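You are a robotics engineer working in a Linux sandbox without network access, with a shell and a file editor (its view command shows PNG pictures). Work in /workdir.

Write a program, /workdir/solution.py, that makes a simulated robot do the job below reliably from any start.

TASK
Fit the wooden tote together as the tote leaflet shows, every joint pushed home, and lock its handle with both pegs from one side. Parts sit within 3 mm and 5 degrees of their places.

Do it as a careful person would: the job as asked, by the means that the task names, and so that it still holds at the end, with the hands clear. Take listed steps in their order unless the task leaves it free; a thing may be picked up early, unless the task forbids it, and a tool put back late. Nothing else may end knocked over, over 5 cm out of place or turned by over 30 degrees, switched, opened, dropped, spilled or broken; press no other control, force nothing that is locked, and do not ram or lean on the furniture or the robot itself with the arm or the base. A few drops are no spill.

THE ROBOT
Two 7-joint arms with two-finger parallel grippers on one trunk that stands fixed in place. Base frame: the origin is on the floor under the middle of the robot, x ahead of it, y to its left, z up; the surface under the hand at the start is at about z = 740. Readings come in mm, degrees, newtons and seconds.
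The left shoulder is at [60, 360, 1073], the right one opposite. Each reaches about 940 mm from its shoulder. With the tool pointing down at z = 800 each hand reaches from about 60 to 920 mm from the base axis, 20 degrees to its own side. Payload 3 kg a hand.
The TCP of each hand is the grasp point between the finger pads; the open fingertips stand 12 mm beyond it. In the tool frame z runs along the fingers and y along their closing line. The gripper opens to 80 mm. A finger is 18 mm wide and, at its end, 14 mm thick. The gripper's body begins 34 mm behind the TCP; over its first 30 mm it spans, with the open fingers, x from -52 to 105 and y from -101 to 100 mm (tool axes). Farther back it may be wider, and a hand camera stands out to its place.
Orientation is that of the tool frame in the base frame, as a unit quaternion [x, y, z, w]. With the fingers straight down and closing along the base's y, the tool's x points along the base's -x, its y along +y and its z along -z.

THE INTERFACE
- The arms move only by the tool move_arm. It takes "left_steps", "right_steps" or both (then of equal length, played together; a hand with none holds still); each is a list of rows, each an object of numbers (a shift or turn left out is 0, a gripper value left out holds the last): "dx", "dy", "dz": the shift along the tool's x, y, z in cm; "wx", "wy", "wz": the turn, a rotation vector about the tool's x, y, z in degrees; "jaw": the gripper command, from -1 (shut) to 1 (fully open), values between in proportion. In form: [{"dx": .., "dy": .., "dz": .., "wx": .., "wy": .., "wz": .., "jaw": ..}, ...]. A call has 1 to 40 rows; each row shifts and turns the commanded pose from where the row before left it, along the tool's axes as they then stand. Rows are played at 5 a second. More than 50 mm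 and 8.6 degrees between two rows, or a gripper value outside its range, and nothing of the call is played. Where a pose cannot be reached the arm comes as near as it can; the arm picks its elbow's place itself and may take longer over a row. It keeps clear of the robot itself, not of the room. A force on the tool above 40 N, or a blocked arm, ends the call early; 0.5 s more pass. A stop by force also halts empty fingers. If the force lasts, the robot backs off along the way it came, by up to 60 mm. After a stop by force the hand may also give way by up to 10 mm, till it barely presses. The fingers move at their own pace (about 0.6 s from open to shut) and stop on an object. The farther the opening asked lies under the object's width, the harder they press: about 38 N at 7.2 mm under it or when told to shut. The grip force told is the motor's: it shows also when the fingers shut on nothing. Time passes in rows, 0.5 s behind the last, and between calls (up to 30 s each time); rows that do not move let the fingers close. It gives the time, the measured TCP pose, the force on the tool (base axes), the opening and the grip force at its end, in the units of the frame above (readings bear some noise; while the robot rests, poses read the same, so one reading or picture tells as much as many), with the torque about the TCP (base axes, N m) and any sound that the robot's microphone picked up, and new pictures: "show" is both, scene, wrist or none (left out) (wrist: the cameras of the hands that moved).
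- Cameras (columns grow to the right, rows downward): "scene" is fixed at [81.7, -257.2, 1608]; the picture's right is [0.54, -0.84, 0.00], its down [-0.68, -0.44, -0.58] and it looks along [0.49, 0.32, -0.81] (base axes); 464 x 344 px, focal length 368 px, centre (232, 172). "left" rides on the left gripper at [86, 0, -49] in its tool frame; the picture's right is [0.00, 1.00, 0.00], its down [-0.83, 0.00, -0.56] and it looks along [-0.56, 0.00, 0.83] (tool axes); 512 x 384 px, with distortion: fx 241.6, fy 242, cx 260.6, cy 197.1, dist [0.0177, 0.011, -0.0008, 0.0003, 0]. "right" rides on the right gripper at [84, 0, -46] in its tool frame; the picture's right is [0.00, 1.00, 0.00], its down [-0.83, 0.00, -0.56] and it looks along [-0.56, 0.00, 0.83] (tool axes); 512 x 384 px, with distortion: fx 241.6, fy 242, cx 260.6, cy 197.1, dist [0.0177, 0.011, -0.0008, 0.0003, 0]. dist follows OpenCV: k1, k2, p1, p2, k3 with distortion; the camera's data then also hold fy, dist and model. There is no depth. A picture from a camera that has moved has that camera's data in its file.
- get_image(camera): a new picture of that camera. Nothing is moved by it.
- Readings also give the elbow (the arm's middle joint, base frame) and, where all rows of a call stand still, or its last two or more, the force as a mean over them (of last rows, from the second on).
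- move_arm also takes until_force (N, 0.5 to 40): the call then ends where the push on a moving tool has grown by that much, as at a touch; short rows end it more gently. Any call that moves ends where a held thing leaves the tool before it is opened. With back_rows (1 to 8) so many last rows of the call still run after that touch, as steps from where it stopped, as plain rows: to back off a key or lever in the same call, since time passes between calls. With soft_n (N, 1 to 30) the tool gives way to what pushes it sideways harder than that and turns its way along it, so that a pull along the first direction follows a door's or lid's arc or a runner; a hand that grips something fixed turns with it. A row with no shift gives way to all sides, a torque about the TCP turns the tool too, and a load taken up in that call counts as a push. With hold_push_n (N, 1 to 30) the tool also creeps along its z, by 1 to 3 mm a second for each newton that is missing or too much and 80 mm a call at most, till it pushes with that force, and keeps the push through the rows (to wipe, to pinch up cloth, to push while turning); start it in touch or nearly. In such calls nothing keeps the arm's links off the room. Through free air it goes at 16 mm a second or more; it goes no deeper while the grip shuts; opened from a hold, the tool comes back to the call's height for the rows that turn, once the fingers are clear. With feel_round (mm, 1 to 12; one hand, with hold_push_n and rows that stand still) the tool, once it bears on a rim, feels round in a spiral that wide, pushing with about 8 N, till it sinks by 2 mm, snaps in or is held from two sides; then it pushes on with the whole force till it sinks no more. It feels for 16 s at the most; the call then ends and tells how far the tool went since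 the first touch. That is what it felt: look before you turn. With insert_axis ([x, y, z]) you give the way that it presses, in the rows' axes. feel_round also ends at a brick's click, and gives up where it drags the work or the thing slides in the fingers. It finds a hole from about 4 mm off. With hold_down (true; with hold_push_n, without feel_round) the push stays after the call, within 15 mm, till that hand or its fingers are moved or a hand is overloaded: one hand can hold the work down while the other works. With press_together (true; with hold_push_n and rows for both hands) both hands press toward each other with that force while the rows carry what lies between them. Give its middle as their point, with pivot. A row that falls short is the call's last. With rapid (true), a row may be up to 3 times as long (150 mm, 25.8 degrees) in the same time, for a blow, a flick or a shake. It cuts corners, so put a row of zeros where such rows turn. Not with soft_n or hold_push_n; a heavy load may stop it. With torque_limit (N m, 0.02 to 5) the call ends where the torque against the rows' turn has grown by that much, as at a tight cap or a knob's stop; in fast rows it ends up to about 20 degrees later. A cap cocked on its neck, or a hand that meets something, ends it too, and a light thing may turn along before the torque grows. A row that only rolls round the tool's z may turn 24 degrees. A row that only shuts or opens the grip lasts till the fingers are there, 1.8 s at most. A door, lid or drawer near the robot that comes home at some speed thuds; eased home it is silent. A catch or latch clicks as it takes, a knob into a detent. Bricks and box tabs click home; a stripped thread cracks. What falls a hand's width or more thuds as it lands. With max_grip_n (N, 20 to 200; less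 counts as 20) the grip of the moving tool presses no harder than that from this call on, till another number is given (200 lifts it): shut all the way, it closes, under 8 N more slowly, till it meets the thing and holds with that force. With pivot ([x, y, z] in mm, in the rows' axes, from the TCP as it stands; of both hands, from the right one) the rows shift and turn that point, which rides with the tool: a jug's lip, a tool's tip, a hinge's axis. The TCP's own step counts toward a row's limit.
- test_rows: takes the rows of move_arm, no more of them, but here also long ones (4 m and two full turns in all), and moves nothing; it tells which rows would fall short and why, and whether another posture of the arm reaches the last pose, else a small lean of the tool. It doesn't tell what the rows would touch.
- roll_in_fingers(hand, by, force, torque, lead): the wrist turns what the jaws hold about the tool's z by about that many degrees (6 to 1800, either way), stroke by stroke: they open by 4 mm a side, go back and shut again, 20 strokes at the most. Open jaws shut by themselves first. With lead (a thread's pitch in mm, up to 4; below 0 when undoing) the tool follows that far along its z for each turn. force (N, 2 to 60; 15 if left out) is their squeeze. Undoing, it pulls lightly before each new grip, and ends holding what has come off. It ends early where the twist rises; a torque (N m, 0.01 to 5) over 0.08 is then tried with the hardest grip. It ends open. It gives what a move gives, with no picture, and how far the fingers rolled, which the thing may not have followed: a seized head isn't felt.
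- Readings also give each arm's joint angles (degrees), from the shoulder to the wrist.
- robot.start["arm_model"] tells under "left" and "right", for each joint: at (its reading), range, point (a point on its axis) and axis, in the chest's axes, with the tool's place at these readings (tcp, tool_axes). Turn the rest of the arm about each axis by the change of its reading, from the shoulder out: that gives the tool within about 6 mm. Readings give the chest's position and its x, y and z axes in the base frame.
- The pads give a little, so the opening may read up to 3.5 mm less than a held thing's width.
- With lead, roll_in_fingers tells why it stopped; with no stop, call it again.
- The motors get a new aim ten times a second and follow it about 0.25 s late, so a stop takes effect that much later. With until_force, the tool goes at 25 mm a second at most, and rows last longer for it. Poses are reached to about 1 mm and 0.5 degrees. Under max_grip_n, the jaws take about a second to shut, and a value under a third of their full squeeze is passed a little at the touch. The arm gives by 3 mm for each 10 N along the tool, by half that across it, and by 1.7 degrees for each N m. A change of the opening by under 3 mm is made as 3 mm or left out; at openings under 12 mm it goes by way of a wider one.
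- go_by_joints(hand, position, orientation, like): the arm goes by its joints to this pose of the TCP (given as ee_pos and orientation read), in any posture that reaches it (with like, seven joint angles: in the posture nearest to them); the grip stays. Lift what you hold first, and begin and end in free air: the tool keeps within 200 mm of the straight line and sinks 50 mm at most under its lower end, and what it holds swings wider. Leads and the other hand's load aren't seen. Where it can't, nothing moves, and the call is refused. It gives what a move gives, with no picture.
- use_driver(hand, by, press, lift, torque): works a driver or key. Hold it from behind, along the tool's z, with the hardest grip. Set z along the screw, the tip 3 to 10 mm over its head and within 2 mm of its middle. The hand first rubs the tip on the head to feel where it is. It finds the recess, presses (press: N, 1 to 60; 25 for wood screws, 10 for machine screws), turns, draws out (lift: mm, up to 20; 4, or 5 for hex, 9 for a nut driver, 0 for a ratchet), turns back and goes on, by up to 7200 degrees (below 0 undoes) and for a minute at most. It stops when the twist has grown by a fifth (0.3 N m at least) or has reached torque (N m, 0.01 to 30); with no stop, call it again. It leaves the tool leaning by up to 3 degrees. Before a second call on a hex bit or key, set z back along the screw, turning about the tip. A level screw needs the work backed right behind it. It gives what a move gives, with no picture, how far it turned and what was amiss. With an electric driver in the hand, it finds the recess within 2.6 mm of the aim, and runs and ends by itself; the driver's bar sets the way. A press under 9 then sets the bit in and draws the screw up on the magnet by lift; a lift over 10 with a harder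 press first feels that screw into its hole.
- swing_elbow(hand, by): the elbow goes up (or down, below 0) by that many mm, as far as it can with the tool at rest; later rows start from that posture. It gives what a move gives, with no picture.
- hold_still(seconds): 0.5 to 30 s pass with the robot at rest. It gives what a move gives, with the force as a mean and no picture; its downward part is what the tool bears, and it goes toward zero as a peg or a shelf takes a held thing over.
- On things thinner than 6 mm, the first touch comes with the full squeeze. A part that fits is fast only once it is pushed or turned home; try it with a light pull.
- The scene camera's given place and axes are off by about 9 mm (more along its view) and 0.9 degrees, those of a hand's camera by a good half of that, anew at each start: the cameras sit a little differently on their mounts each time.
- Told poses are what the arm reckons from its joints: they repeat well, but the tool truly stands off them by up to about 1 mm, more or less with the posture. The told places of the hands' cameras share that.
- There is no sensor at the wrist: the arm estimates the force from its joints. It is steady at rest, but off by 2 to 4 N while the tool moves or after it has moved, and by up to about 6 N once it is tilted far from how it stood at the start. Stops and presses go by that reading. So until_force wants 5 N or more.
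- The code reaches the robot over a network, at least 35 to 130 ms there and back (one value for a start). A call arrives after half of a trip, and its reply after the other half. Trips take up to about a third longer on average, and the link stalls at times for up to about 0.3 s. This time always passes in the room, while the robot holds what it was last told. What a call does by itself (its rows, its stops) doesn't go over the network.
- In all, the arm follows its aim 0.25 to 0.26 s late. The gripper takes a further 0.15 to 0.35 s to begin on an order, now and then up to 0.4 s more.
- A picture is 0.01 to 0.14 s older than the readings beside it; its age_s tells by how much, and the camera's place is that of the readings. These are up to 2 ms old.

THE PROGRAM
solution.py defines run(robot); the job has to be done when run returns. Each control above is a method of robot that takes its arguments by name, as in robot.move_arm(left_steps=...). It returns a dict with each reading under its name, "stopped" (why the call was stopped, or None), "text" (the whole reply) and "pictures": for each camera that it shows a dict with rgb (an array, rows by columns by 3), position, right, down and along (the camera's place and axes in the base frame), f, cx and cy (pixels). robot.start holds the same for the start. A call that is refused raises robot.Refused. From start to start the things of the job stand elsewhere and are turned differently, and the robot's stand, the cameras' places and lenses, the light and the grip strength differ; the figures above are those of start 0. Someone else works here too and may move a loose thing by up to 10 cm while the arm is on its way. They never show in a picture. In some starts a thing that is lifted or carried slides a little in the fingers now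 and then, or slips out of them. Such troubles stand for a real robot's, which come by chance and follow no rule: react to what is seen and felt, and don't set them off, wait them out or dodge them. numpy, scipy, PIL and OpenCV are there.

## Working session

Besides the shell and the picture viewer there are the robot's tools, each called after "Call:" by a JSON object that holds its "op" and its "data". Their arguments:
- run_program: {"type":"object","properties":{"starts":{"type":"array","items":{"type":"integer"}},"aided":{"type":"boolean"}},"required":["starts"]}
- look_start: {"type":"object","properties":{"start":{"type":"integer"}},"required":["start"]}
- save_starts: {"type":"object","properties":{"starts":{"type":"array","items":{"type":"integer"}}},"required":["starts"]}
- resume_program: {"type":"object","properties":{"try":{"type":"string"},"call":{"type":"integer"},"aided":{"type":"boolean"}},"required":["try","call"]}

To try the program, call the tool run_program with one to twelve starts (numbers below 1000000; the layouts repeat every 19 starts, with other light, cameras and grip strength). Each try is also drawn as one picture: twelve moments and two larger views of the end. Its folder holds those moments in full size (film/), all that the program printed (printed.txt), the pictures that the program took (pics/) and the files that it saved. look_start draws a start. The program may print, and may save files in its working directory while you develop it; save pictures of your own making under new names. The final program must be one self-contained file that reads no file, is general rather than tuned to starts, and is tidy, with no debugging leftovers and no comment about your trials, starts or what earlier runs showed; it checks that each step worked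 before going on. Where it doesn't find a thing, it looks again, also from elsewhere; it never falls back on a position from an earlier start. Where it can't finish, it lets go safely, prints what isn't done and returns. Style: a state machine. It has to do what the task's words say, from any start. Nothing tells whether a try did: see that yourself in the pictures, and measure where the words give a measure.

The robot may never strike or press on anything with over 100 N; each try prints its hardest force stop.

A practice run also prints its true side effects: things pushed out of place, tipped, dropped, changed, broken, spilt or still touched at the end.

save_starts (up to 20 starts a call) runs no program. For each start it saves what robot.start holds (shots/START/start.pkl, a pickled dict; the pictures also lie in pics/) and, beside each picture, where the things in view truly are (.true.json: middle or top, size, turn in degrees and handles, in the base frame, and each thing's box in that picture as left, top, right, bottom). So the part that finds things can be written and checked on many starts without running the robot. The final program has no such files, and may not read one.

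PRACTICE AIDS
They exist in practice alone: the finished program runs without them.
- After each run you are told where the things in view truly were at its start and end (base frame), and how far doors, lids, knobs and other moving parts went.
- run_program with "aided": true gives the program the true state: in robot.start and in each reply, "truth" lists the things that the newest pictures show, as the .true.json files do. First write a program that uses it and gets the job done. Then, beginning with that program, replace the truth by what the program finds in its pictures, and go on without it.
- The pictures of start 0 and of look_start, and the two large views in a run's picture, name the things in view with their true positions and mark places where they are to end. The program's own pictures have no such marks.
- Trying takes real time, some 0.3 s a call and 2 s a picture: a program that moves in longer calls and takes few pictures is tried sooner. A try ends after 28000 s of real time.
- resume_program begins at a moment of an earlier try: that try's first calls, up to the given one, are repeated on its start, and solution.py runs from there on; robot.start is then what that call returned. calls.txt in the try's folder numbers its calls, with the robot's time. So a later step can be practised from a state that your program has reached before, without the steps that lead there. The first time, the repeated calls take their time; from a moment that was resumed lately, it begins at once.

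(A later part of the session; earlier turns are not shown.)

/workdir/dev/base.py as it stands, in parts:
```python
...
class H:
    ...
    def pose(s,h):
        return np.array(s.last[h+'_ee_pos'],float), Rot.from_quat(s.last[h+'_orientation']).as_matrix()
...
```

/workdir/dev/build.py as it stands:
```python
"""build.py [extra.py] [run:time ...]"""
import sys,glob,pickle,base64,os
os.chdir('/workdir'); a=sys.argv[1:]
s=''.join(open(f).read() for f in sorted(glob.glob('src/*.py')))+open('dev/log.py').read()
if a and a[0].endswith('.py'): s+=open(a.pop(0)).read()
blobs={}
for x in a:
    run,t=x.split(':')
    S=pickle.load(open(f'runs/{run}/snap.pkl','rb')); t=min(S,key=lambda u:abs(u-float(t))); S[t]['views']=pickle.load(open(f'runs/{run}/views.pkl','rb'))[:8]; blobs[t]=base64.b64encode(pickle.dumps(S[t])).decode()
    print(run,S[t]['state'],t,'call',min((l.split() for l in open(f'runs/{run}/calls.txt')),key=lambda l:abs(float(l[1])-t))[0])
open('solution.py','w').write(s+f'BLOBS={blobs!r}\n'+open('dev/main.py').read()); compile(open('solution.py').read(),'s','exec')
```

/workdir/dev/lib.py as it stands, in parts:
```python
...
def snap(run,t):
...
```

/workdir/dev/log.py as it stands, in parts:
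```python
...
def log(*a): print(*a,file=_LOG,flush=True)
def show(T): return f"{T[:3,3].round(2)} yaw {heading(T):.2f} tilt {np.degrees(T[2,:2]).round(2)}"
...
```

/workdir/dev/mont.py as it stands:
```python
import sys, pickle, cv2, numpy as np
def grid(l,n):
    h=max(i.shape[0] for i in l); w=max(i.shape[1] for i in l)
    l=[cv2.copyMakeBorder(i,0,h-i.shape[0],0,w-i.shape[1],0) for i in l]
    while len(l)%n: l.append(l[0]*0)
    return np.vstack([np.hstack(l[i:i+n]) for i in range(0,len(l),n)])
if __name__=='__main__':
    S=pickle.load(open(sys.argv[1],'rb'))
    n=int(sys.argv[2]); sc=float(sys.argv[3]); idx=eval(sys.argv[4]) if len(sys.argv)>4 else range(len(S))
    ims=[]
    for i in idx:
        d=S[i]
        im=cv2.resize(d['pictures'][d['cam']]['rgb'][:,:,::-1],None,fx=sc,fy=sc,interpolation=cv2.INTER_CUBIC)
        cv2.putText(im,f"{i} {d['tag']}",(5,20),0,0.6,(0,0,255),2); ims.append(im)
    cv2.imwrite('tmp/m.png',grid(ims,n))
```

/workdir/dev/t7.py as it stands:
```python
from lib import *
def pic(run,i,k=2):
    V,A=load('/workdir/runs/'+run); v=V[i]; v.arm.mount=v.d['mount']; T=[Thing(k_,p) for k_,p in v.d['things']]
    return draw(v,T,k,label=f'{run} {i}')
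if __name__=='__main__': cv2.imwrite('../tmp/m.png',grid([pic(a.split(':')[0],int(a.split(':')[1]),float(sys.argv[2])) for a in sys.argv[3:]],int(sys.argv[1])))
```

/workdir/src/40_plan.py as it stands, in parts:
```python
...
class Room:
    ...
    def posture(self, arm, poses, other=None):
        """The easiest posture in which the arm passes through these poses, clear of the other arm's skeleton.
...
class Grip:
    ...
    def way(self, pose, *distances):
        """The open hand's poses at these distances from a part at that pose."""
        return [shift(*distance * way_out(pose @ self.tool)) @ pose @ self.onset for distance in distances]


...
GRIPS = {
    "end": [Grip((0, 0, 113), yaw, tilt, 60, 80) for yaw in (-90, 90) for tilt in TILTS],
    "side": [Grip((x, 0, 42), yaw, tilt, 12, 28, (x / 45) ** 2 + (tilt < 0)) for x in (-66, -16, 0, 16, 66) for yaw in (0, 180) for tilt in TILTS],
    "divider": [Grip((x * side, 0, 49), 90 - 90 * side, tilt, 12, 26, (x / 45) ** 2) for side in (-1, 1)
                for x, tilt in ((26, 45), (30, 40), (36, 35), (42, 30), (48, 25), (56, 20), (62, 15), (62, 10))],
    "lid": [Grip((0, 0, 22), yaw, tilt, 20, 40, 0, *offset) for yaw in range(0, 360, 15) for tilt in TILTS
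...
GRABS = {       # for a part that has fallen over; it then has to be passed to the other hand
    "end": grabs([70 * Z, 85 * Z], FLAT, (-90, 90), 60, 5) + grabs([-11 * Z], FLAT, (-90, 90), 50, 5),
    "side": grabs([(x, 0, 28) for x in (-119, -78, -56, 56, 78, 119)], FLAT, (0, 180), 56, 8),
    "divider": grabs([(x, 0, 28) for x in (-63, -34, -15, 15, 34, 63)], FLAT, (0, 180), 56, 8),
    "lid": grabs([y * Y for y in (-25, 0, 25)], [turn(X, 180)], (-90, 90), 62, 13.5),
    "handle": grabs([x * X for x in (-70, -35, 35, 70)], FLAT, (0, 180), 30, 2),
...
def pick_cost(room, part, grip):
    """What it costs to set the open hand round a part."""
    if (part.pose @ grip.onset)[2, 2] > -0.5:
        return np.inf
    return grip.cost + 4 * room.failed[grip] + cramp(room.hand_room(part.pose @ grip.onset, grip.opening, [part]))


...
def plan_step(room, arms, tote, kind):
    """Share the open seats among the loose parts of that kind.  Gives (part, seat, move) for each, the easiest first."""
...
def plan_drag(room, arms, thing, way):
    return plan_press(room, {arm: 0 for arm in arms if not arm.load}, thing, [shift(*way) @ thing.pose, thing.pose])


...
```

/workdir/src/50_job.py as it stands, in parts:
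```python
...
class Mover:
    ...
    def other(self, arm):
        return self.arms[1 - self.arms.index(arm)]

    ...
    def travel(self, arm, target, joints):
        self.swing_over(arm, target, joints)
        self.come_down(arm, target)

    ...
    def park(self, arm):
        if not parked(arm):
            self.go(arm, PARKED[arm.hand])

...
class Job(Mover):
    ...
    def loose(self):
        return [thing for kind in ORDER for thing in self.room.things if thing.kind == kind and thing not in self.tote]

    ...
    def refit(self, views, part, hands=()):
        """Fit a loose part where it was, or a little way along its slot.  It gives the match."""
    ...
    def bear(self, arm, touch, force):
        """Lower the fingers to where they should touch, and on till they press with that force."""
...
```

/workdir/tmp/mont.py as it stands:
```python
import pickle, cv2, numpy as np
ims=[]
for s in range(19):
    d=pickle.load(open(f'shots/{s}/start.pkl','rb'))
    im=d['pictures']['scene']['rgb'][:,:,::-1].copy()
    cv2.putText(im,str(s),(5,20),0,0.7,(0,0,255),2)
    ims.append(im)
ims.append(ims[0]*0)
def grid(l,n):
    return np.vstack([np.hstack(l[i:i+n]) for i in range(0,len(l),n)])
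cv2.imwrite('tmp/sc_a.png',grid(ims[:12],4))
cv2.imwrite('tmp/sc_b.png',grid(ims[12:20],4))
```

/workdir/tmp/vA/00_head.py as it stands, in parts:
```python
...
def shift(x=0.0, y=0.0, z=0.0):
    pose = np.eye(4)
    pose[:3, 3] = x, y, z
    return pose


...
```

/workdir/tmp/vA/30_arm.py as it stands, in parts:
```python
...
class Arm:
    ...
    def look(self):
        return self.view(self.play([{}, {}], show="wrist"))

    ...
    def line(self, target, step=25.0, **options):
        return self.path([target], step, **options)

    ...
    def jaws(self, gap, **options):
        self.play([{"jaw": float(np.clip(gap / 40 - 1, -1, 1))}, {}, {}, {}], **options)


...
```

```bash
cd /workdir && awk '/choose divider/{f=1} f{print NR": "$0} /Trouble/{if(f)exit}' runs/051_start111/log.txt | cut -c1-110 | awk 'NR<=24 || (!/in hand/ && !/ (59|31)\. *\] \[/)' | head -48; echo ...; awk '/Trouble/{f=1} f&&/== insert/{g++} g==1{print NR": "$0}' runs/051_start111/log.txt | head -16 | cut -c1-110; grep -B12 -A3 'STOP' runs/051_start109/log.txt | grep -B8 -A3 -v 'by as much as was asked' | grep -B8 -A3 '40 N\|too high\|above' | cut -c1-170 | head -30
```

```text
147: choose divider left 7.1 ((62, 0, 49), 0, 10, 0, 0) 23
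148: == fetch t=291.3 real=460
149:   see divider 46 m 1.00/277 [-0.4  1.4  0.   1.6  1.3 -0.1] true-est [-0.4 -1.3  0.4]
150:   see divider 47 m 1.00/336 [ 0.3  0.  -0.   0.1 -0.6  0. ] true-est [-0.4 -1.2  0.5]
151:   gap 11.8 [-0.8 -1.9  1.5]
152:   in hand 48 m 1.00/42 [ 0.2 -0.2 -1.  -0.  -0.  -0. ] 11.8
153:   stand m 0.70/300 [-0.5  1.4  0.  -0.  -0.2 -0.2]
154: == bring t=314.5 real=476
155: == align t=319.6 real=482
156:   in hand 49 m 0.97/42 [ 0.3 -0.2 -1.6  0.  -0.7 -0.1] 11.8
157:   tote m 0.78/590 [-0.1  0.6  0.1  0.3  0.2  0. ] true-est [ 0.4 -1.1 -0.1]
158:   in hand 50 m 0.98/42 [ 0.3 -0.2 -1.7  0.  -0.8 -0.1] 11.8
159:   tote m 0.76/1016 [-0.2  0.7  0.2  0.4  0.2  0.1] true-est [ 0.5 -1.3 -0.2]
160:   askew [ 0.    0.43 -0.39 -0.27  0.26 -0.47]
161:   in hand 51 m 0.98/42 [ 0.3 -0.2 -1.8  0.  -0.9 -0.1] 11.8
162:   tote m 0.75/1448 [-0.2  0.7  0.2  0.3  0.2  0.1] true-est [ 0.4 -1.2 -0.2]
163:   askew [ 0.07 -0.75  0.38  0.1  -0.16 -0.09]
164:     from [ 0.44 -0.08 59.65]
165: == insert t=329.6 real=495
166:      [ 6.   0.  52.3] [ 5.63  0.03 51.68] [-1.   2.2  1.4] 0.0
167:      [ 6.  0. 47.] [ 5.84 -0.08 46.98] [-1.5  0.9  2.1] 1.0
168:      [ 0.   0.  24.3] [ 0.15  0.62 24.37] [ 1.5 -0.3  1.2] 0.6
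169:      [ 0.  0. 19.] [ 0.23  0.02 20.26] [ 2.6 -1.   5.4] 3.8
170:      [ 0.  0. 31.] [-0.62 -0.28 31.14] [-1.2  1.2  1.7] 0.9
172:      [ 0.8  0.  24.3] [ 0.16  0.16 23.79] [-2.1  0.9  0.9] -0.1
173:      [ 0.8  0.  19. ] [ 0.37 -0.11 20.56] [-1.1 -0.3  5.3] 4.1
176:      [-0.8  0.  24.3] [-0.72 -0.55 23.71] [1.2 0.8 1.6] 0.2
177:      [-0.8  0.  19. ] [-0.89 -0.03 20.59] [-0.2  1.2  4.7] 3.8
180:      [ 0.   0.4 24.3] [-0.07  0.55 27.24] [-2.8 -1.6  3.9] 4.8
183:      [ 0.  -0.4 24.3] [-0.62 -0.71 23.34] [0.2 0.6 1.8] -0.1
184:      [ 0.  -0.4 19. ] [-0.2  -0.75 20.34] [-2.4 -0.9  6.9] 4.6
187:      [ 1.6  0.  24.3] [ 1.88 -0.05 28.62] [-3.1 -0.   9. ] 8.6
190:      [-1.6  0.  24.3] [-1.47 -0.12 23.16] [-0.4  1.8  1.3] -0.5
191:      [-1.6  0.  19. ] [-1.47 -0.43 20.74] [-0.6 -3.   7.6] 5.4
194:      [ 0.8  0.4 24.3] [ 1.31  0.31 28.42] [-0.4 -0.2 10.2] 9.0
197:      [-0.8 -0.4 24.3] [-1.27 -0.15 24.04] [0.3 0.7 2.8] 1.1
198:      [-0.8 -0.4 19. ] [-0.97 -0.37 20.84] [-0.4 -0.2  7.2] 5.3
201:      [ 2.4  0.  24.3] [ 2.31 -0.17 28.61] [-1.  -1.3 11.2] 9.6
204:      [-2.4  0.  24.3] [-1.88 -0.18 23.56] [1.4 0.1 1.3] -0.1
205:      [-2.4  0.  19. ] [-1.76 -0.64 20.37] [ 0.9 -1.6  7.9] 5.1
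208: Trouble: the divider did not go in
...
236: == insert t=449.6 real=653
237:      [ 6.   0.  52.3] [ 6.09  0.72 52.23] [-0.6 -1.5 -0. ] -0.1
238:      [ 6.  0. 47.] [ 5.89  0.64 47.59] [ 0.4 -2.  -0.2] 0.5
239:      [ 0.   0.  24.3] [ 0.43  1.04 24.56] [-1.3 -1.3 -0.4] 0.1
240:      [ 0.  0. 19.] [ 0.47  0.7  20.27] [-0.1 -1.6 -0.1] 1.2
241:      [ 0.  0. 23.] [ 0.5   0.63 23.06] [-0.8 -0.9 -1.6] -0.7
242: == release t=457.8 real=662
243: == check t=461.1 real=664
244:   tote m 0.81/625 [ 0.2 -0.1  0.1  0.3  0.2 -0. ] true-est [ 0.6 -1.3 -0.1]
245:   seated 72 m 0.98/69 [ 0.5  0.2 -0.7 -0.  -0.3  0.2] true-est [0.5 0.  0.8] short -0.3 
246: == choose t=462.0 real=665
247: choose divider left 6.0 ((36, 0, 49), 0, 35, 0, 0) 23
248: == fetch t=462.0 real=666
249:   see divider 74 m 1.00/275 [ 0.   1.6 -0.4  1.5 -0.4 -0.1] true-est [ 0.2 -1.1  0.3]
250:   see divider 75 m 1.00/354 [-0.4  0.   0.   0.2  0.8 -0. ] true-est [ 0.2 -1.1  0.2]
251:   gap 11.5 [ 0.5 -3.   2.2]
== check t=444.9 real=637
  tote m 0.74/716 [-0. -0.  0. -0. -0. -0.] true-est [-0.4 -0.1 -0.3]
  seated 67 m 0.75/201 [ 0.5  0.   0.   0.2 -0.3  0.1] true-est [-0.3 -0.1 -0.8] short 0.3 
== choose t=446.0 real=640
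== drag t=446.0 real=645
drag handle right [-12.5   21.65   0.  ]
  see handle 68 m 0.94/254 [ 0. -0.  0.  0. -0.  0.] true-est [ 0.2 -0.9 -0.4]
  bears 3.8 [-2.2 -1.1  5.5] -1.0
    STOP right stopped in row 7 (right hand): the force on the tool passed its limit at 40 N (the readings are from after the stop); the commanded pose is now the me
  dragged [-0.5 -0.9  0.5]
  lies m 0.93/254 [-6.8 -5.2 -0.1  0.   0.  -0.1] true-est [ 0.7 -1.5 -0.2]
== choose t=475.4 real=661
```

```bash
cd /workdir/dev && python t7.py 2 1.5 051_start109:68 051_start109:69 051_start108:96 051_start108:108; grep -n -B22 -A3 'stopped as it rose' ../runs/051_start108/log.txt | cut -c1-160
```

```text
275-  in hand 96 m 0.66/163 [ 0.7 -0.5 -0.1 -0.5 -0.2  0. ] 20.9
276-  tote m 0.75/1118 [ 0.1 -0.1  0.  -0.  -0.   0. ] true-est [ 0.3 -0.3  0.6]
277-  askew [-0.03 -0.39 -0.52  0.11  0.26  0.3 ]
278-    from [ 0.37 -0.11  8.68]
279-== insert t=620.6 real=738
280-     [0.  0.  2.3] [ 0.36 -0.11  2.78] [ 0.4  0.4 -0.5] 0.2
281-     [0. 0. 2.] [ 0.36 -0.11  2.58] [ 0.3  0.5 -0.4] 0.4
282-     [ 0.  0. -8.] [ 0.59 -1.4   0.87] [-3.5  5.5 18.3] 17.6
283-     [0. 0. 0.] [ 0.04 -0.3   0.97] [0.1 1.1 0.9] 1.4
284-== release t=626.3 real=746
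285-== check t=629.6 real=749
286-  tote m 0.74/704 [ 0. -0. -0. -0. -0.  0.] true-est [ 0.2 -0.5  0.3]
287-  seated 97 m 0.90/196 [-0.6 -0.9 -0.5 -0.6  0.2  0.2] true-est [0.4 0.7 0.3] short -0.4 
288-== choose t=630.6 real=751
289-choose handle right 4.0 ((0, 0, 7), 180, 0, 14, 10) 0
290-== fetch t=630.6 real=752
291-  see handle 99 m 0.94/569 [ 0.  0. -0. -0.  0.  0.] true-est [0.  0.3 0.3]
292-  see handle 100 m 0.94/822 [ 0.  0.  0.  0. -0. -0.] true-est [0.  0.4 0.1]
293-  gap 25.9 [ 0.7 -1.4  2.1]
294-  in hand 101 m 0.96/104 [ 0.   0.  -1.2  0.   0.1 -0. ] 25.9
295-== bring t=654.6 real=770
296-    STOP right stopped in row 4 (right hand): the held thing left the tool; the commanded pose is now the measured one
297:Trouble: the hand was stopped as it rose
298-== recover t=655.9 real=771
299-LOST handle [777.8 -26.7 946.8] yaw -85.19 tilt [ -0.06 -10.02] from [791.98 -25.35 754.89] yaw -85.02 tilt [-0.04 -0.02]
300-== search t=664.1 real=775
```

View /workdir/tmp/m.png

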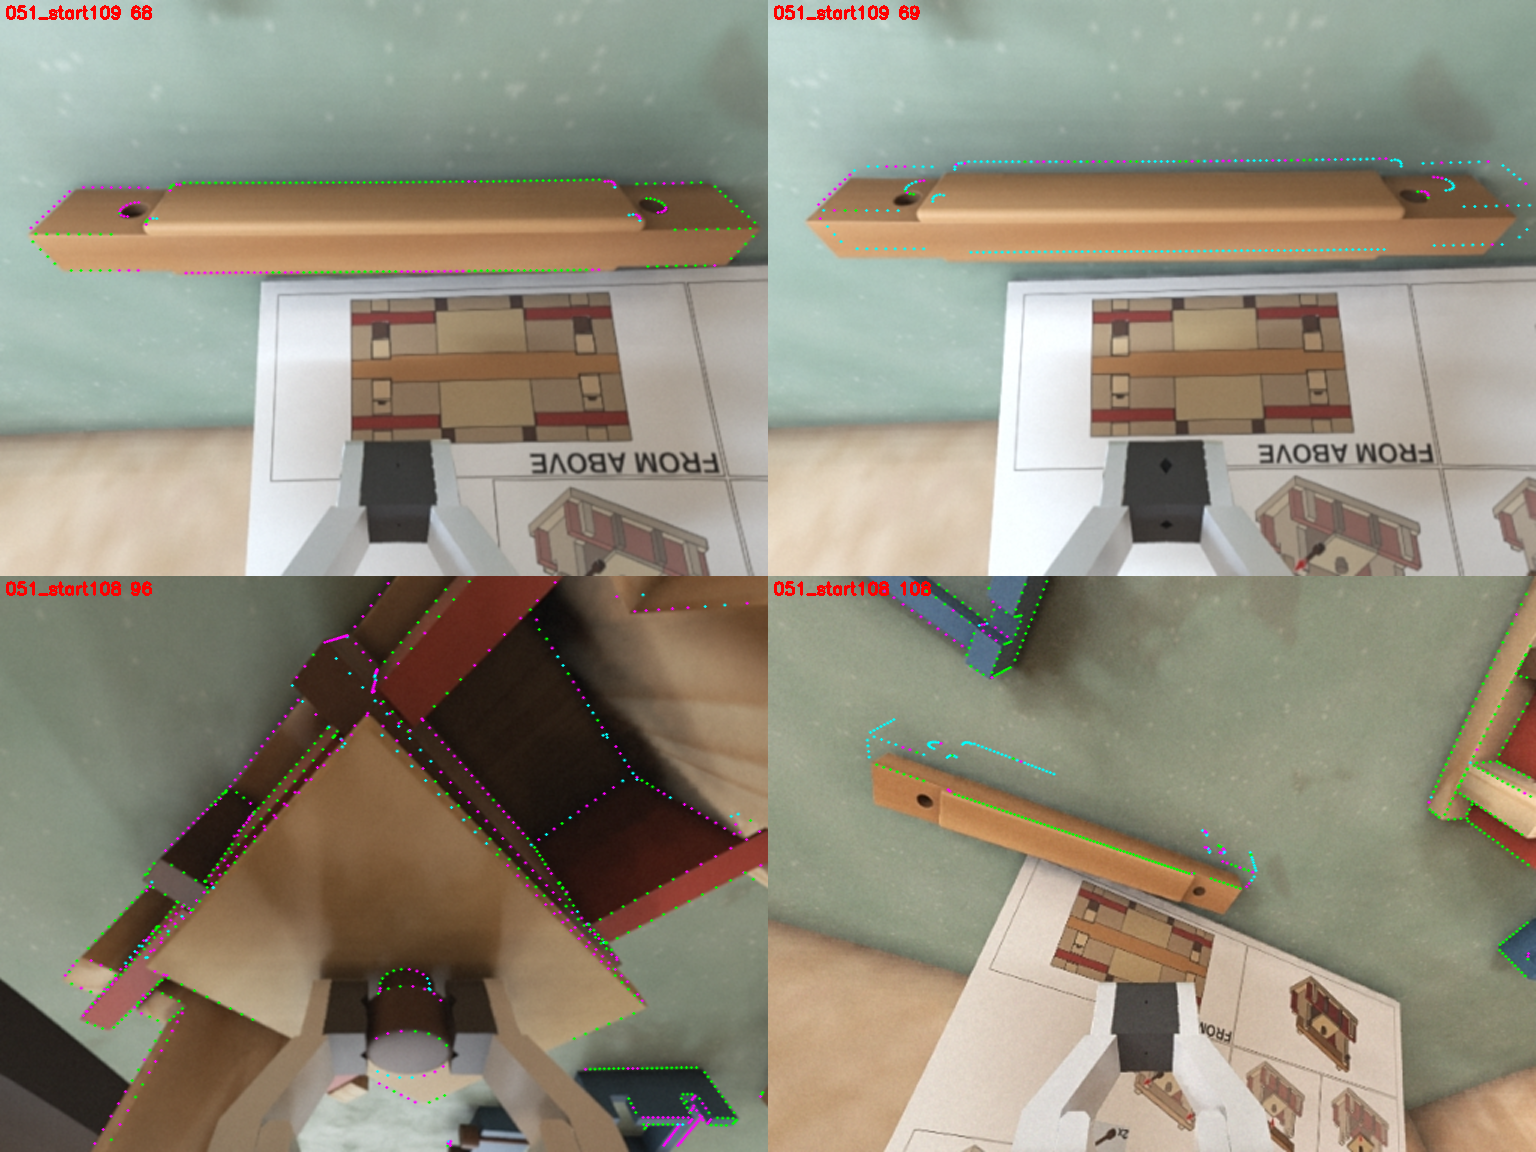

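```bash
cd /workdir && cat dev/main.py dev/x_short.py; cat > dev/x_drag.py <<'EOF'
def experiment(J, st):
    self=J; thing, way = self.part, self.way
    _, self.arm, tool, joints = plan_drag(self.room, self.arms, thing, way)
    arm = self.arm
    self.park(self.other(arm)); arm.jaws(0)
    self.travel(arm, shift(z=70) @ thing.pose @ tool, joints)
    self.refit([arm.look()], thing)
    self.bear(arm, thing.pose @ tool, 5)
    log(show(arm.pose), arm.joints, J.room.leaflet, show(thing.pose))
    for k in range(7):
        arm.line(shift(*way/7) @ arm.aim, 4, rest=2)
        log(k, arm.pose[:3,3], arm.aim[:3,3], arm.force, arm.torque, arm.joints)
        if k in (3,6): arm.look()
        if arm.stopped: break
    J.robot_scene=arm.robot.get_image(camera='scene')
EOF
python dev/build.py dev/x_drag.py 051_start109:446.0; grep -n '== drag\|== choose t=446' runs/051_start109/log.txt
```

```text
def run(robot):
    try:
        if robot.start['time_s']>1: J,st=restore(robot,BLOBS[min(BLOBS,key=lambda t:abs(t-robot.start['time_s']))])
        else: J=Job(robot); st=J.survey
        if 'experiment' in globals(): experiment(J,st)
        else: J.run(st)
    except Exception: log(_tb.format_exc())
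    log('END',_NOW[0]); dump()
PATIENCE=6
051_start109 drag 446.0 call 285
229:== choose t=446.0 real=640
230:== drag t=446.0 real=645
```

Call:
{"op": "resume_program", "data": {"try": "runs/051_start109", "call": 285, "aided": true}}

```text
start 109: the program ran to its end; ended at 477 s after 22 calls; force stops 0; side effects: tote handle is still touched; picture: runs/052_start109/film.png
truly, at the start (base frame, mm): tote floor middle [529.0, 81.0, 749.0], turned 147.0 degrees; tote end middle [596.0, 418.0, 819.0], turned -25.0 degrees; tote side middle [649.0, -163.0, 788.0], turned -88.0 degrees; tote divider middle [551.0, 324.0, 788.0], turned -25.0 degrees; locking peg middle [535.0, -133.0, 760.0], turned 57.0 degrees; tote end middle [574.0, 371.0, 819.0], turned -25.0 degrees; tote side middle [701.0, -162.0, 788.0], turned -88.0 degrees; tote divider middle [530.0, 279.0, 788.0], turned -25.0 degrees; locking peg middle [509.0, -174.0, 760.0], turned 57.0 degrees; tote lid middle [739.0, 274.0, 756.0], turned -4.0 degrees; tote handle middle [815.0, -31.0, 755.0], turned -92.0 degrees; wing nut middle [559.0, -430.0, 752.0], turned 110.0 degrees; round spacer middle [632.0, -435.0, 750.0], turned 90.0 degrees; peg rest middle [525.0, -155.0, 750.0], turned -123.0 degrees; short board stand middle [675.0, -163.0, 758.0], turned 2.0 degrees; round spacer middle [702.0, -435.0, 750.0], turned 90.0 degrees
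truly, at the end (base frame, mm): tote floor middle [529.0, 82.0, 749.0], turned 147.0 degrees; tote end middle [446.0, 137.0, 817.0], turned 57.0 degrees; tote side middle [502.0, 40.0, 786.0], turned 147.0 degrees; tote divider middle [498.0, 103.0, 786.0], turned 57.0 degrees; locking peg middle [535.0, -133.0, 760.0], turned 57.0 degrees; tote end middle [613.0, 27.0, 817.0], turned -123.0 degrees; tote side middle [557.0, 124.0, 786.0], turned 147.0 degrees; tote divider middle [561.0, 61.0, 786.0], turned 57.0 degrees; locking peg middle [509.0, -174.0, 760.0], turned 57.0 degrees; tote lid middle [529.0, 82.0, 824.0], turned -33.0 degrees; tote handle middle [805.0, -12.0, 755.0], turned -92.0 degrees; tote leaflet middle [951.0, 109.0, 873.0], turned -90.0 degrees; short board stand middle [675.0, -163.0, 758.0], turned 2.0 degrees; peg rest middle [525.0, -155.0, 750.0], turned -123.0 degrees; round spacer middle [772.0, -435.0, 750.0], turned 90.0 degrees; round spacer middle [702.0, -435.0, 750.0], turned 90.0 degrees
```

```bash
cd /workdir && cat runs/052_start109/log.txt | cut -c1-220; grep -c . runs/051_start109/calls.txt; sed -n '300,306p' runs/051_start109/calls.txt | cut -c1-260
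```

```text
  see handle 8 m 0.94/254 [0. 0. 0. 0. 0. 0.] true-est [ 0.3 -0.9  0. ]
  bears 2.3 [-2.6 -1.3  5.7] -0.2
[820.8 -31.6 784.5] yaw 178.30 tilt [-14.66  -0.23] [24.5 71.2 -0.4 50.5 -8.8 45.4 31.6] 856.0 [814.66 -30.08 754.99] yaw 87.91 tilt [-0.03  0.01]
0 [819.7 -29.1 784.8] [818.47 -27.18 781.58] [ 0.4 -2.3  5.6] [ 0.15 -0.2   0.01] [24.8 70.9 -0.5 51.1 -8.9 44.8 32.1]
1 [817.8 -25.3 785.1] [816.68 -24.09 781.58] [-0.7 -1.3  5.5] [ 0.06 -0.11 -0.04] [25.1 70.8 -0.6 51.1 -8.9 44.9 32.4]
2 [816.4 -23.2 784.9] [814.89 -21.   781.58] [ 1.5 -3.3  5.1] [ 0.1  -0.02 -0.02] [25.3 70.7 -0.7 51.4 -9.  44.8 32.7]
3 [813.7 -18.  785. ] [813.11 -17.9  781.58] [-0.6 -2.7  5.2] [ 0.41 -0.11  0.13] [25.7 70.6 -0.6 51.5 -9.  44.8 33. ]
4 [813.  -17.4 784.9] [811.32 -14.81 781.58] [ 1.7 -5.7  5.2] [ 0.44 -0.14  0.14] [25.9 70.5 -0.7 51.7 -9.1 44.7 33.3]
5 [810.6 -12.8 784.6] [809.54 -11.72 781.58] [ 0.5 -2.3  3.9] [ 0.32 -0.13  0.08] [26.2 70.4 -0.7 51.9 -9.1 44.6 33.6]
6 [809.9 -11.8 785. ] [807.75  -8.62 781.58] [ 0.6 -4.9  3.8] [ 0.26 -0.22  0.15] [26.4 70.4 -0.8 52.  -9.2 44.7 33.8]
END 476.7
498
300 474.4 s move_arm
301 475.4 s move_arm
302 478.2 s move_arm
303 479.7 s move_arm
304 482.4 s go_by_joints
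305 483.5 s move_arm
306 485.1 s move_arm
```

```bash
cd /workdir && grep -n '== choose\|== set_down' runs/051_start117/log.txt | tail -5; cd dev && cat > t47.py <<'EOF'
from lib import *
J=snap(sys.argv[1],float(sys.argv[2])); kind=J.loose()[0].kind
for t in J.room.things: print(t.kind,show(t.pose),t in J.tote)
print(J.room.wall,J.room.leaflet)
for part in J.loose():
  if part.kind==kind:
    for g in GRIPS[kind]+GRABS[kind]:
        c=pick_cost(J.room,part,g)
        if c<100: print(g.name,round(c,1),[round(J.room.posture(a,g.way(part.pose,0,90))[0],1) for a in J.arms])
    print([ (show(s),m[0]) for p,s,m in plan_step(J.room,J.arms,J.tote,kind)])
EOF
T=$(grep '== choose' ../runs/051_start117/log.txt | tail -1 | sed 's/.*t=\([0-9.]*\).*/\1/'); python t47.py 051_start117 $T | head -50
```

```text
266:== choose t=494.6 real=661
267:== set_down t=494.6 real=661
282:== choose t=567.9 real=719
298:== choose t=632.1 real=770
314:== choose t=694.5 real=819
floor [593.39 194.1  758.3 ] yaw -84.86 tilt [-0.02 -0.01] True
long stand [669.27 471.35 740.56] yaw 10.66 tilt [0.19 0.06] False
divider [683.4  396.16 760.95] yaw 10.65 tilt [0.22 0.71] False
divider [674.17 445.18 760.99] yaw 10.65 tilt [0.13 0.61] False
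end [584.44 293.7  758.34] yaw -174.86 tilt [ 0.01 -0.02] True
end [602.35  94.5  758.26] yaw -174.86 tilt [ 0.01 -0.02] True
short stand [ 685.64 -153.71  739.52] yaw 89.20 tilt [ 0.14 -0.22] False
side [543.59 189.62 758.31] yaw 95.14 tilt [0.02 0.01] True
side [459.51 164.54 739.91] yaw 89.99 tilt [ 0.13 -0.2 ] False
peg rest [ 568.02 -101.62  739.98] yaw -36.72 tilt [0.04 0.09] False
peg [ 531.7  -104.61  761.48] yaw -36.85 tilt [0.88 0.1 ] False
peg [561.05 -65.   761.43] yaw -36.50 tilt [0.25 0.1 ] False
lid [743.76 260.83 746.94] yaw -3.34 tilt [-0.03 -0.02] False
handle [793.55 -29.51 755.11] yaw 88.04 tilt [0.05 0.02] False
656.0 856.0
[('[643.19 198.58 758.29] yaw -84.86 tilt [-0.02 -0.01]', 100.0)]
```

```bash
cd /workdir && cat dev/x_drop.py; sed -n '/^def footing/,/^$/p;/^def heading/,/^$/p;/^def slant/,/^$/p' src/00_head.py; cat src/25_spot.py | sed -n '/^class Cloud/,/^def kit/p'
```

```text
DROPS={}; PATIENCE=4
_bring=Job.bring
def bring(self):
    k=self.part.kind
    if DROPS.get(k,1)>0:
        DROPS[k]=DROPS.get(k,1)-1
        rng=np.random.default_rng(int(abs(self.arm.pose[0,3])*100)); f=rng.uniform(0.15,0.75); arm=self.arm
        self.park(self.other(arm)); T=self.overlook(); P=shift(*(f*(T-arm.aim)[:3,3]*(1,1,0)))@arm.aim@turn(Z,rng.uniform(-20,20))
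        P=shift(z=TALLEST+45-self.outline(arm,P)[:,2].min())@P
        self.go(arm,P); log('DROP',k,show(arm.pose)); arm.jaws(arm.grip.width+14); arm.jaws(0); self.troubles=0
        raise Trouble('dropped on purpose')
    return _bring(self)
Job.bring=bring
def heading(pose):
    return np.degrees(np.arctan2(pose[1, 0], pose[0, 0]))

def slant(pose):
    """How many degrees a pose's z leans from upright."""
    return np.degrees(np.arccos(pose[2, 2].clip(-1, 1)))

def footing(pose):
    """The level frame on the table under a pose."""
    return shift(*pose[:2, 3], TABLE) @ turn(Z, heading(pose))

class Cloud:
    """For each point in a box, how the views speak for (1) or against (-1) a part's paint that no known thing accounts for."""

    def __init__(self, views, part, room, box, pitch):
        self.shape, self.corner, self.pitch = part.shape, box[0], pitch
        known, table = [thing for thing in room.things if thing is not part], room.box()[:, :2]
        cells = np.stack(np.meshgrid(*[np.arange(low, high, pitch) for low, high in box.T], indexing="ij"), -1)
        self.cells = cells.reshape(-1, 3)
        ayes, noes = np.zeros((2, len(self.cells)))
        for view in views:
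            pixels, shown = view.project(self.cells)
            for thing in known:
                shown[shown] = ~thing.hides(view, self.cells[shown], -2)
            columns, rows = np.rint(pixels[shown]).astype(int).T
            painted = shown.copy()
            painted[shown] = np.isin(view.paints[rows, columns], [list(PAINTS).index(paint) for paint in LOOKS[part.shape.paint]])
            noes += shown & ~painted
            rays = self.cells - view.camera[:3, 3]
            feet = self.cells + rays * (self.cells[:, 2:] - TABLE) / (-rays[:, 2:]).clip(1)
            painted &= ((feet[:, :2] > table[0]) & (feet[:, :2] < table[1])).all(1)
            for thing in known:
                if thing.shape.paint in LOOKS[part.shape.paint]:
                    painted[painted] = ~thing.hides(view, feet[painted], -3)
            ayes += painted
        votes = ((ayes - 2 * noes) / (ayes + noes + 1)).clip(-1, 1)
        for thing in known:
            local = apply(inv(thing.place()), self.cells)
            near = ((local > thing.shape.bounds[0]) & (local < thing.shape.bounds[1])).all(1)
            near[near] = thing.shape.distance(local[near]) < -1.5
            votes[near] = -1
        self.votes = votes.reshape(cells.shape[:3])

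    def lumps(self, earlier):
        """The middles of the thickest lumps of the paint that an earlier cloud did not have."""
        new = self.votes - ndimage.maximum_filter(earlier.votes, 3).clip(0.3)
        mass = ndimage.gaussian_filter(new.clip(0), self.shape.radius / 6 / self.pitch, mode="constant").ravel()
        for _ in range(3):
            if mass.max() > 0:
                yield (middle := self.cells[mass.argmax()])
                mass[np.linalg.norm((self.cells - middle)[:, :2], axis=1) < self.shape.radius] = 0

    def poses(self):
        """Poses in which the part lies well within the paint, by a random search: some free ones, and some flat on the table."""
        random, middle = np.random.default_rng(0), self.shape.bounds.mean(0)
        points = self.shape.grid[self.shape.distance(self.shape.grid) < 0.5] - middle
        points = 0.94 * random.permutation(points)[:250]

        def worth(places, turns):
            at = (places[:, None] + points @ turns.as_matrix().transpose(0, 2, 1) - self.corner) / self.pitch
            return ndimage.map_coordinates(self.votes, at.reshape(-1, 3).T, order=1, cval=-1).reshape(len(places), -1).mean(1)

        odds = self.votes.ravel().clip(0) ** 4 + 1e-9
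        places, turns = random.choice(self.cells, 8000, p=odds / odds.sum()), Rotation.random(8000, random)
        worths = worth(places, turns)
        for keep, size in zip(np.geomspace(600, 100, 70).astype(int), np.geomspace(7, 0.5, 70)):
            best = np.argsort(-worths)[:keep]
            places, turns, worths = places[best], turns[best], worths[best]
            steps = random.normal(0, size, (keep, 6)) * (random.random((keep, 6)) < 0.5)
            trial = places + steps[:, :3], turns * Rotation.from_rotvec(steps[:, 3:] / (self.shape.bounds[1] - middle)[[2, 0, 0]])
            better = (found := worth(*trial)) > worths
            places[better], turns[better], worths[better] = trial[0][better], trial[1][better], found[better]

        def best_of(places, turns, count):
            poses = []
            for k in np.argsort(-worth(places, turns)):
                pose = twist(np.r_[places[k], turns[k].as_rotvec()]) @ shift(*-middle)
                if len(poses) < count and all(np.abs(apply(pose, points) - apply(other, points)).max() > 8 for other in poses):
                    poses.append(pose)
            return poses

        poses, headings = best_of(places, turns, 12), np.arctan2(*turns.apply(X).T[1::-1])
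        for roll in np.arange(4) * np.pi / 2:
            flat = Rotation.from_rotvec(headings[:, None] * Z) * Rotation.from_rotvec(roll * X)
            heights = TABLE + np.abs(flat.as_matrix()[:, 2]) @ (self.shape.bounds[1] - middle)
            poses += best_of(np.c_[places[:, :2], heights], flat, 3)
        return poses


def kit():
```

```bash
cd /workdir && head -64 runs/051_start112/log.txt | grep -v '^==' | cut -c1-175 | awk 'NR<=16 || /survey/'; grep -c survey runs/051_start112/log.txt; grep 'survey \[' runs/051_start112/log.txt | cut -c1-150
```

```text
  find floor m 0.92/1765 [-7.4  0.7  0.   0.   0.   1.4] true-est [-0.9  0.5 -0. ]
  find long stand m 0.22/5563 [516.4  42.7   0.1  -0.1   0.1 -29.4] 
  find short stand m 0.90/4655 [ 0.  0.  0. -0. -0.  0.] true-est [-0.4  0.6  0.2]
  find peg rest m 0.86/818 [ 0.   0.3 -0.2  0.   0.  -0.1] true-est [-0.7  0.7 -0. ]
  find lid m 0.47/1147 [ 0.  0.  0.  0. -0.  0.] true-est [-158.4  189.2   -0.3]
  find handle m 0.93/1501 [ 0.  0.  0. -0.  0.  0.] true-est [-0.7  1.1 -0.3]
survey [np.float64(0.92), np.float64(0.22), np.float64(0.91), np.float64(0.84), np.float64(0.47), np.float64(0.92)] [array([ 0.78,  3.59, -5.02]), array([6.9 , 3.53, 2.62])]
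  find floor m 0.88/3578 [ 0.  0.  0. -0. -0. -0.] true-est [-0.9  0.6 -0. ]
  find long stand m 0.22/9672 [ 0. -0.  0.  0. -0. -0.] 
  find short stand m 0.90/7094 [-0.  0.  0.  0. -0. -0.] true-est [-0.3  0.4 -0.5]
  find peg rest m 0.87/1597 [-0.   0.3  0.3  0.  -0.  -0.1] true-est [-0.7  0.2 -1.2]
  find lid m 0.84/1889 [-0.  0.  0.  0. -0. -0.] true-est [-0.3  0.8 -1.3]
  find handle m 0.92/2197 [ 0.  0.  0.  0.  0. -0.] true-est [-0.8  0.9 -0.6]
survey [np.float64(0.87), np.float64(0.22), np.float64(0.9), np.float64(0.86), np.float64(0.83), np.float64(0.92)] [array([ 0.81,  3.49, -4.73]), array([6.47, 3.66, 3.15])]
Trouble: not all of the kit is found
  find floor m 0.89/1448 [-3.6 -3.7  0.2  0.  -0.   1.5] true-est [-0.9  0.8 -0.2]
survey [np.float64(0.9), np.float64(0.24), np.float64(0.91), np.float64(0.86), np.float64(0.81), np.float64(0.95)] [array([ 0.92,  3.59, -5.09]), array([6.44, 3.62, 2.94])]
survey [np.float64(0.86), np.float64(0.22), np.float64(0.9), np.float64(0.86), np.float64(0.82), np.float64(0.93)] [array([ 1.09,  3.8 , -4.8 ]), array([6.22, 3.75, 3.2 ])]
survey [np.float64(0.9), np.float64(0.24), np.float64(0.91), np.float64(0.85), np.float64(0.83), np.float64(0.94)] [array([ 0.8 ,  3.31, -5.02]), array([6.4 , 3.72, 2.93])]
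survey [np.float64(0.86), np.float64(0.22), np.float64(0.9), np.float64(0.86), np.float64(0.83), np.float64(0.93)] [array([ 0.83,  3.39, -4.5 ]), array([6.11, 3.64, 3.54])]
survey [np.float64(0.9), np.float64(0.25), np.float64(0.92), np.float64(0.84), np.float64(0.83), np.float64(0.94)] [array([ 1.14,  3.24, -4.92]), array([6.25, 3.99, 2.92])]
15
survey [np.float64(0.92), np.float64(0.22), np.float64(0.91), np.float64(0.84), np.float64(0.47), np.float64(0.92)] [array([ 0.78,  3.59, -5.02]), arr
survey [np.float64(0.87), np.float64(0.22), np.float64(0.9), np.float64(0.86), np.float64(0.83), np.float64(0.92)] [array([ 0.81,  3.49, -4.73]), arra
survey [np.float64(0.9), np.float64(0.24), np.float64(0.91), np.float64(0.86), np.float64(0.81), np.float64(0.95)] [array([ 0.92,  3.59, -5.09]), arra
survey [np.float64(0.86), np.float64(0.22), np.float64(0.9), np.float64(0.86), np.float64(0.82), np.float64(0.93)] [array([ 1.09,  3.8 , -4.8 ]), arra
survey [np.float64(0.9), np.float64(0.24), np.float64(0.91), np.float64(0.85), np.float64(0.83), np.float64(0.94)] [array([ 0.8 ,  3.31, -5.02]), arra
survey [np.float64(0.86), np.float64(0.22), np.float64(0.9), np.float64(0.86), np.float64(0.83), np.float64(0.93)] [array([ 0.83,  3.39, -4.5 ]), arra
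survey [np.float64(0.9), np.float64(0.25), np.float64(0.92), np.float64(0.84), np.float64(0.83), np.float64(0.94)] [array([ 1.14,  3.24, -4.92]), arra
survey [np.float64(0.87), np.float64(0.23), np.float64(0.9), np.float64(0.86), np.float64(0.83), np.float64(0.93)] [array([ 1.09,  3.55, -4.73]), arra
survey [np.float64(0.91), np.float64(0.23), np.float64(0.92), np.float64(0.87), np.float64(0.83), np.float64(0.95)] [array([ 0.81,  3.6 , -5.11]), arr
survey [np.float64(0.86), np.float64(0.86), np.float64(0.9), np.float64(0.86), np.float64(0.83), np.float64(0.93)] [array([ 0.6 ,  3.58, -5.09]), arra
```

```bash
cd /workdir && sed -n '1,/^class Cloud/p' src/25_spot.py; sed -n '/^def kit/,$p' src/25_spot.py; cd dev && python t7.py 3 1.1 051_start112:2 051_start112:3 051_start112:8 051_start112:9 051_start112:10 051_start112:11
```

```text
# ---------------------------------------------------------------- searching the pictures

CELL = 4.0
WORKTOP = (280, 1000, -460, 860)        # the searched area: x from, to, y from, to
LOOKS = {"pine": ("pine", "orange"), "orange": ("orange", "pine"), "red": ("red",), "brown": ("brown",)}    # what a paint may be taken for


class Plan:
    """What some views show on level grids over an area of the table."""

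    def __init__(self, views, area=WORKTOP):
        self.views, self.levels = views, {}
        self.xs, self.ys = np.arange(area[0], area[1], CELL), np.arange(area[2], area[3], CELL)

    def shares(self, paint, height):
        """For each cell at that height: the weight of the views that show the paint there, and of all that show the cell."""
        if height not in self.levels:
            cells = np.stack(np.meshgrid(self.xs, self.ys, height, indexing="ij"), -1).reshape(-1, 3)
            shares = np.zeros((len(PAINTS), len(cells)), np.float32)
            for view in self.views:
                pixels, shown = view.project(cells)
                if view.load:
                    shown &= ~view.load.hides(view, cells, -2)
                columns, rows = np.rint(pixels[shown]).astype(int).T
                shares[view.paints[rows, columns], shown] += unit(view.camera[:3, 3] - cells[shown])[:, 2] ** 4
            self.levels[height] = shares.reshape(-1, len(self.xs), len(self.ys))
        return self.levels[height][list(PAINTS).index(paint)], self.levels[height].sum(0)

    def spot(self, things, count=3):
        """Likely places of things that stand together: (score, shift and turn on the table), best first.

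        The things are given as they would rest about the origin.  A place scores where the views show
        the paint of each top face on that face, and at least one view shows another paint beside it.
        """
        boxes = [(np.sort(apply(thing.pose, box), 0), "brown" if thing.kind == "lid" and k > 1 else thing.shape.paint)
                 for thing in things for k, box in enumerate(thing.shape.hull)]
        half = int(max(np.linalg.norm(np.abs(box[:, :2]).max(0)) for box, _ in boxes) / CELL) + 5
        steps = CELL * np.arange(-half, half + 1)
        cells = np.stack(np.meshgrid(steps, steps, indexing="ij"), -1)
        terms, covered, weight = [], np.zeros(cells.shape[:2], bool), 0
        for top, paint in sorted({(round(box[1, 2]), paint) for box, paint in boxes}, reverse=True):
            away = np.min([np.maximum(box[0, :2] - cells, cells - box[1, :2]).max(2) for box, own in boxes
                           if own == paint and round(box[1, 2]) >= top], 0)
            inside, outside = (away <= 0) & ~covered, (away > 4) & (away < 16) & ~covered
            covered |= inside
            if inside.sum() > 15:
                painted, seen = self.shares(paint, top - 2)
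                worth = np.float32(inside.sum() ** 0.25)
                terms.append((painted / (seen + 0.03), inside * worth / np.float32(inside.sum())))
                terms.append((-((painted + 0.02) / (seen + 0.04)) ** 3, outside * worth / np.float32(outside.sum())))
                weight += worth
        size = [cv2.getOptimalDFTSize(len(axis) + half) for axis in (self.xs, self.ys)]
        spectra = [fft.rfft2(evidence, size) for evidence, _ in terms]
        best, best_turn = np.full((len(self.xs), len(self.ys)), -1.0), 0
        for degrees in range(0, 360, 6):
            warp = cv2.getRotationMatrix2D((half, half), degrees + 180, 1)
            total = sum(spectrum * fft.rfft2(cv2.warpAffine(pattern, warp, pattern.shape), size) for spectrum, (_, pattern) in zip(spectra, terms))
            score = fft.irfft2(total, size)[half:half + len(self.xs), half:half + len(self.ys)] / weight
            best_turn, best = np.where(score > best, degrees, best_turn), np.maximum(score, best)
        places = []
        for _ in range(count):
            i, j = np.unravel_index(best.argmax(), best.shape)
            places.append((best[i, j], shift(self.xs[i], self.ys[j]) @ turn(Z, best_turn[i, j])))
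            best[max(i - 5, 0):i + 6, max(j - 5, 0):j + 6] = -1
        return places

    def bare(self):
        """The middles of the cells where the bare table is seen."""
        cells = np.stack(np.meshgrid(self.xs, self.ys, indexing="ij"), -1)
        return cells[ndimage.binary_opening(self.shares("table", TABLE)[0] > 0)]

    def wall(self):
        """How far to the left the table top is seen to reach."""
        table = self.shares("table", TABLE)[0] > 0
        return self.ys[np.nonzero(table.sum(0) > 20)[0].max(initial=0)]

    def leaflet(self):
        """How far ahead the foot of the leaflets stands."""
        painted, seen = self.shares("white", TABLE)
        white = ndimage.binary_opening(painted > 0.7 * seen, np.ones((3, 8))) & (self.xs[:, None] > 650)
        return self.xs[np.nonzero(white.sum(1) > 25)[0].min(initial=len(self.xs) - 1)] - CELL


class Cloud:
def kit():
    """The things as they are laid out, in groups that stand together about the origin."""
    board = TABLE + 20
    return [
        [Thing("floor", shift(z=TABLE + 18))],
        [Thing("long stand", shift(z=TABLE)), *[Thing("divider", shift(0, y, board)) for y in (-77, -27)],
         *[Thing("end", shift(0, y, board)) for y in (25, 77)]],
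        [Thing("short stand", shift(z=TABLE)), *[Thing("side", shift(0, y, board)) for y in (-26, 26)]],
        [Thing("peg rest", shift(z=TABLE)), *[Thing("peg", shift(-27, y, board)) for y in (-24.5, 24.5)]],
        [Thing("lid", shift(z=TABLE + 6))],
        [Thing("handle", shift(z=TABLE + 15))],
    ]
```

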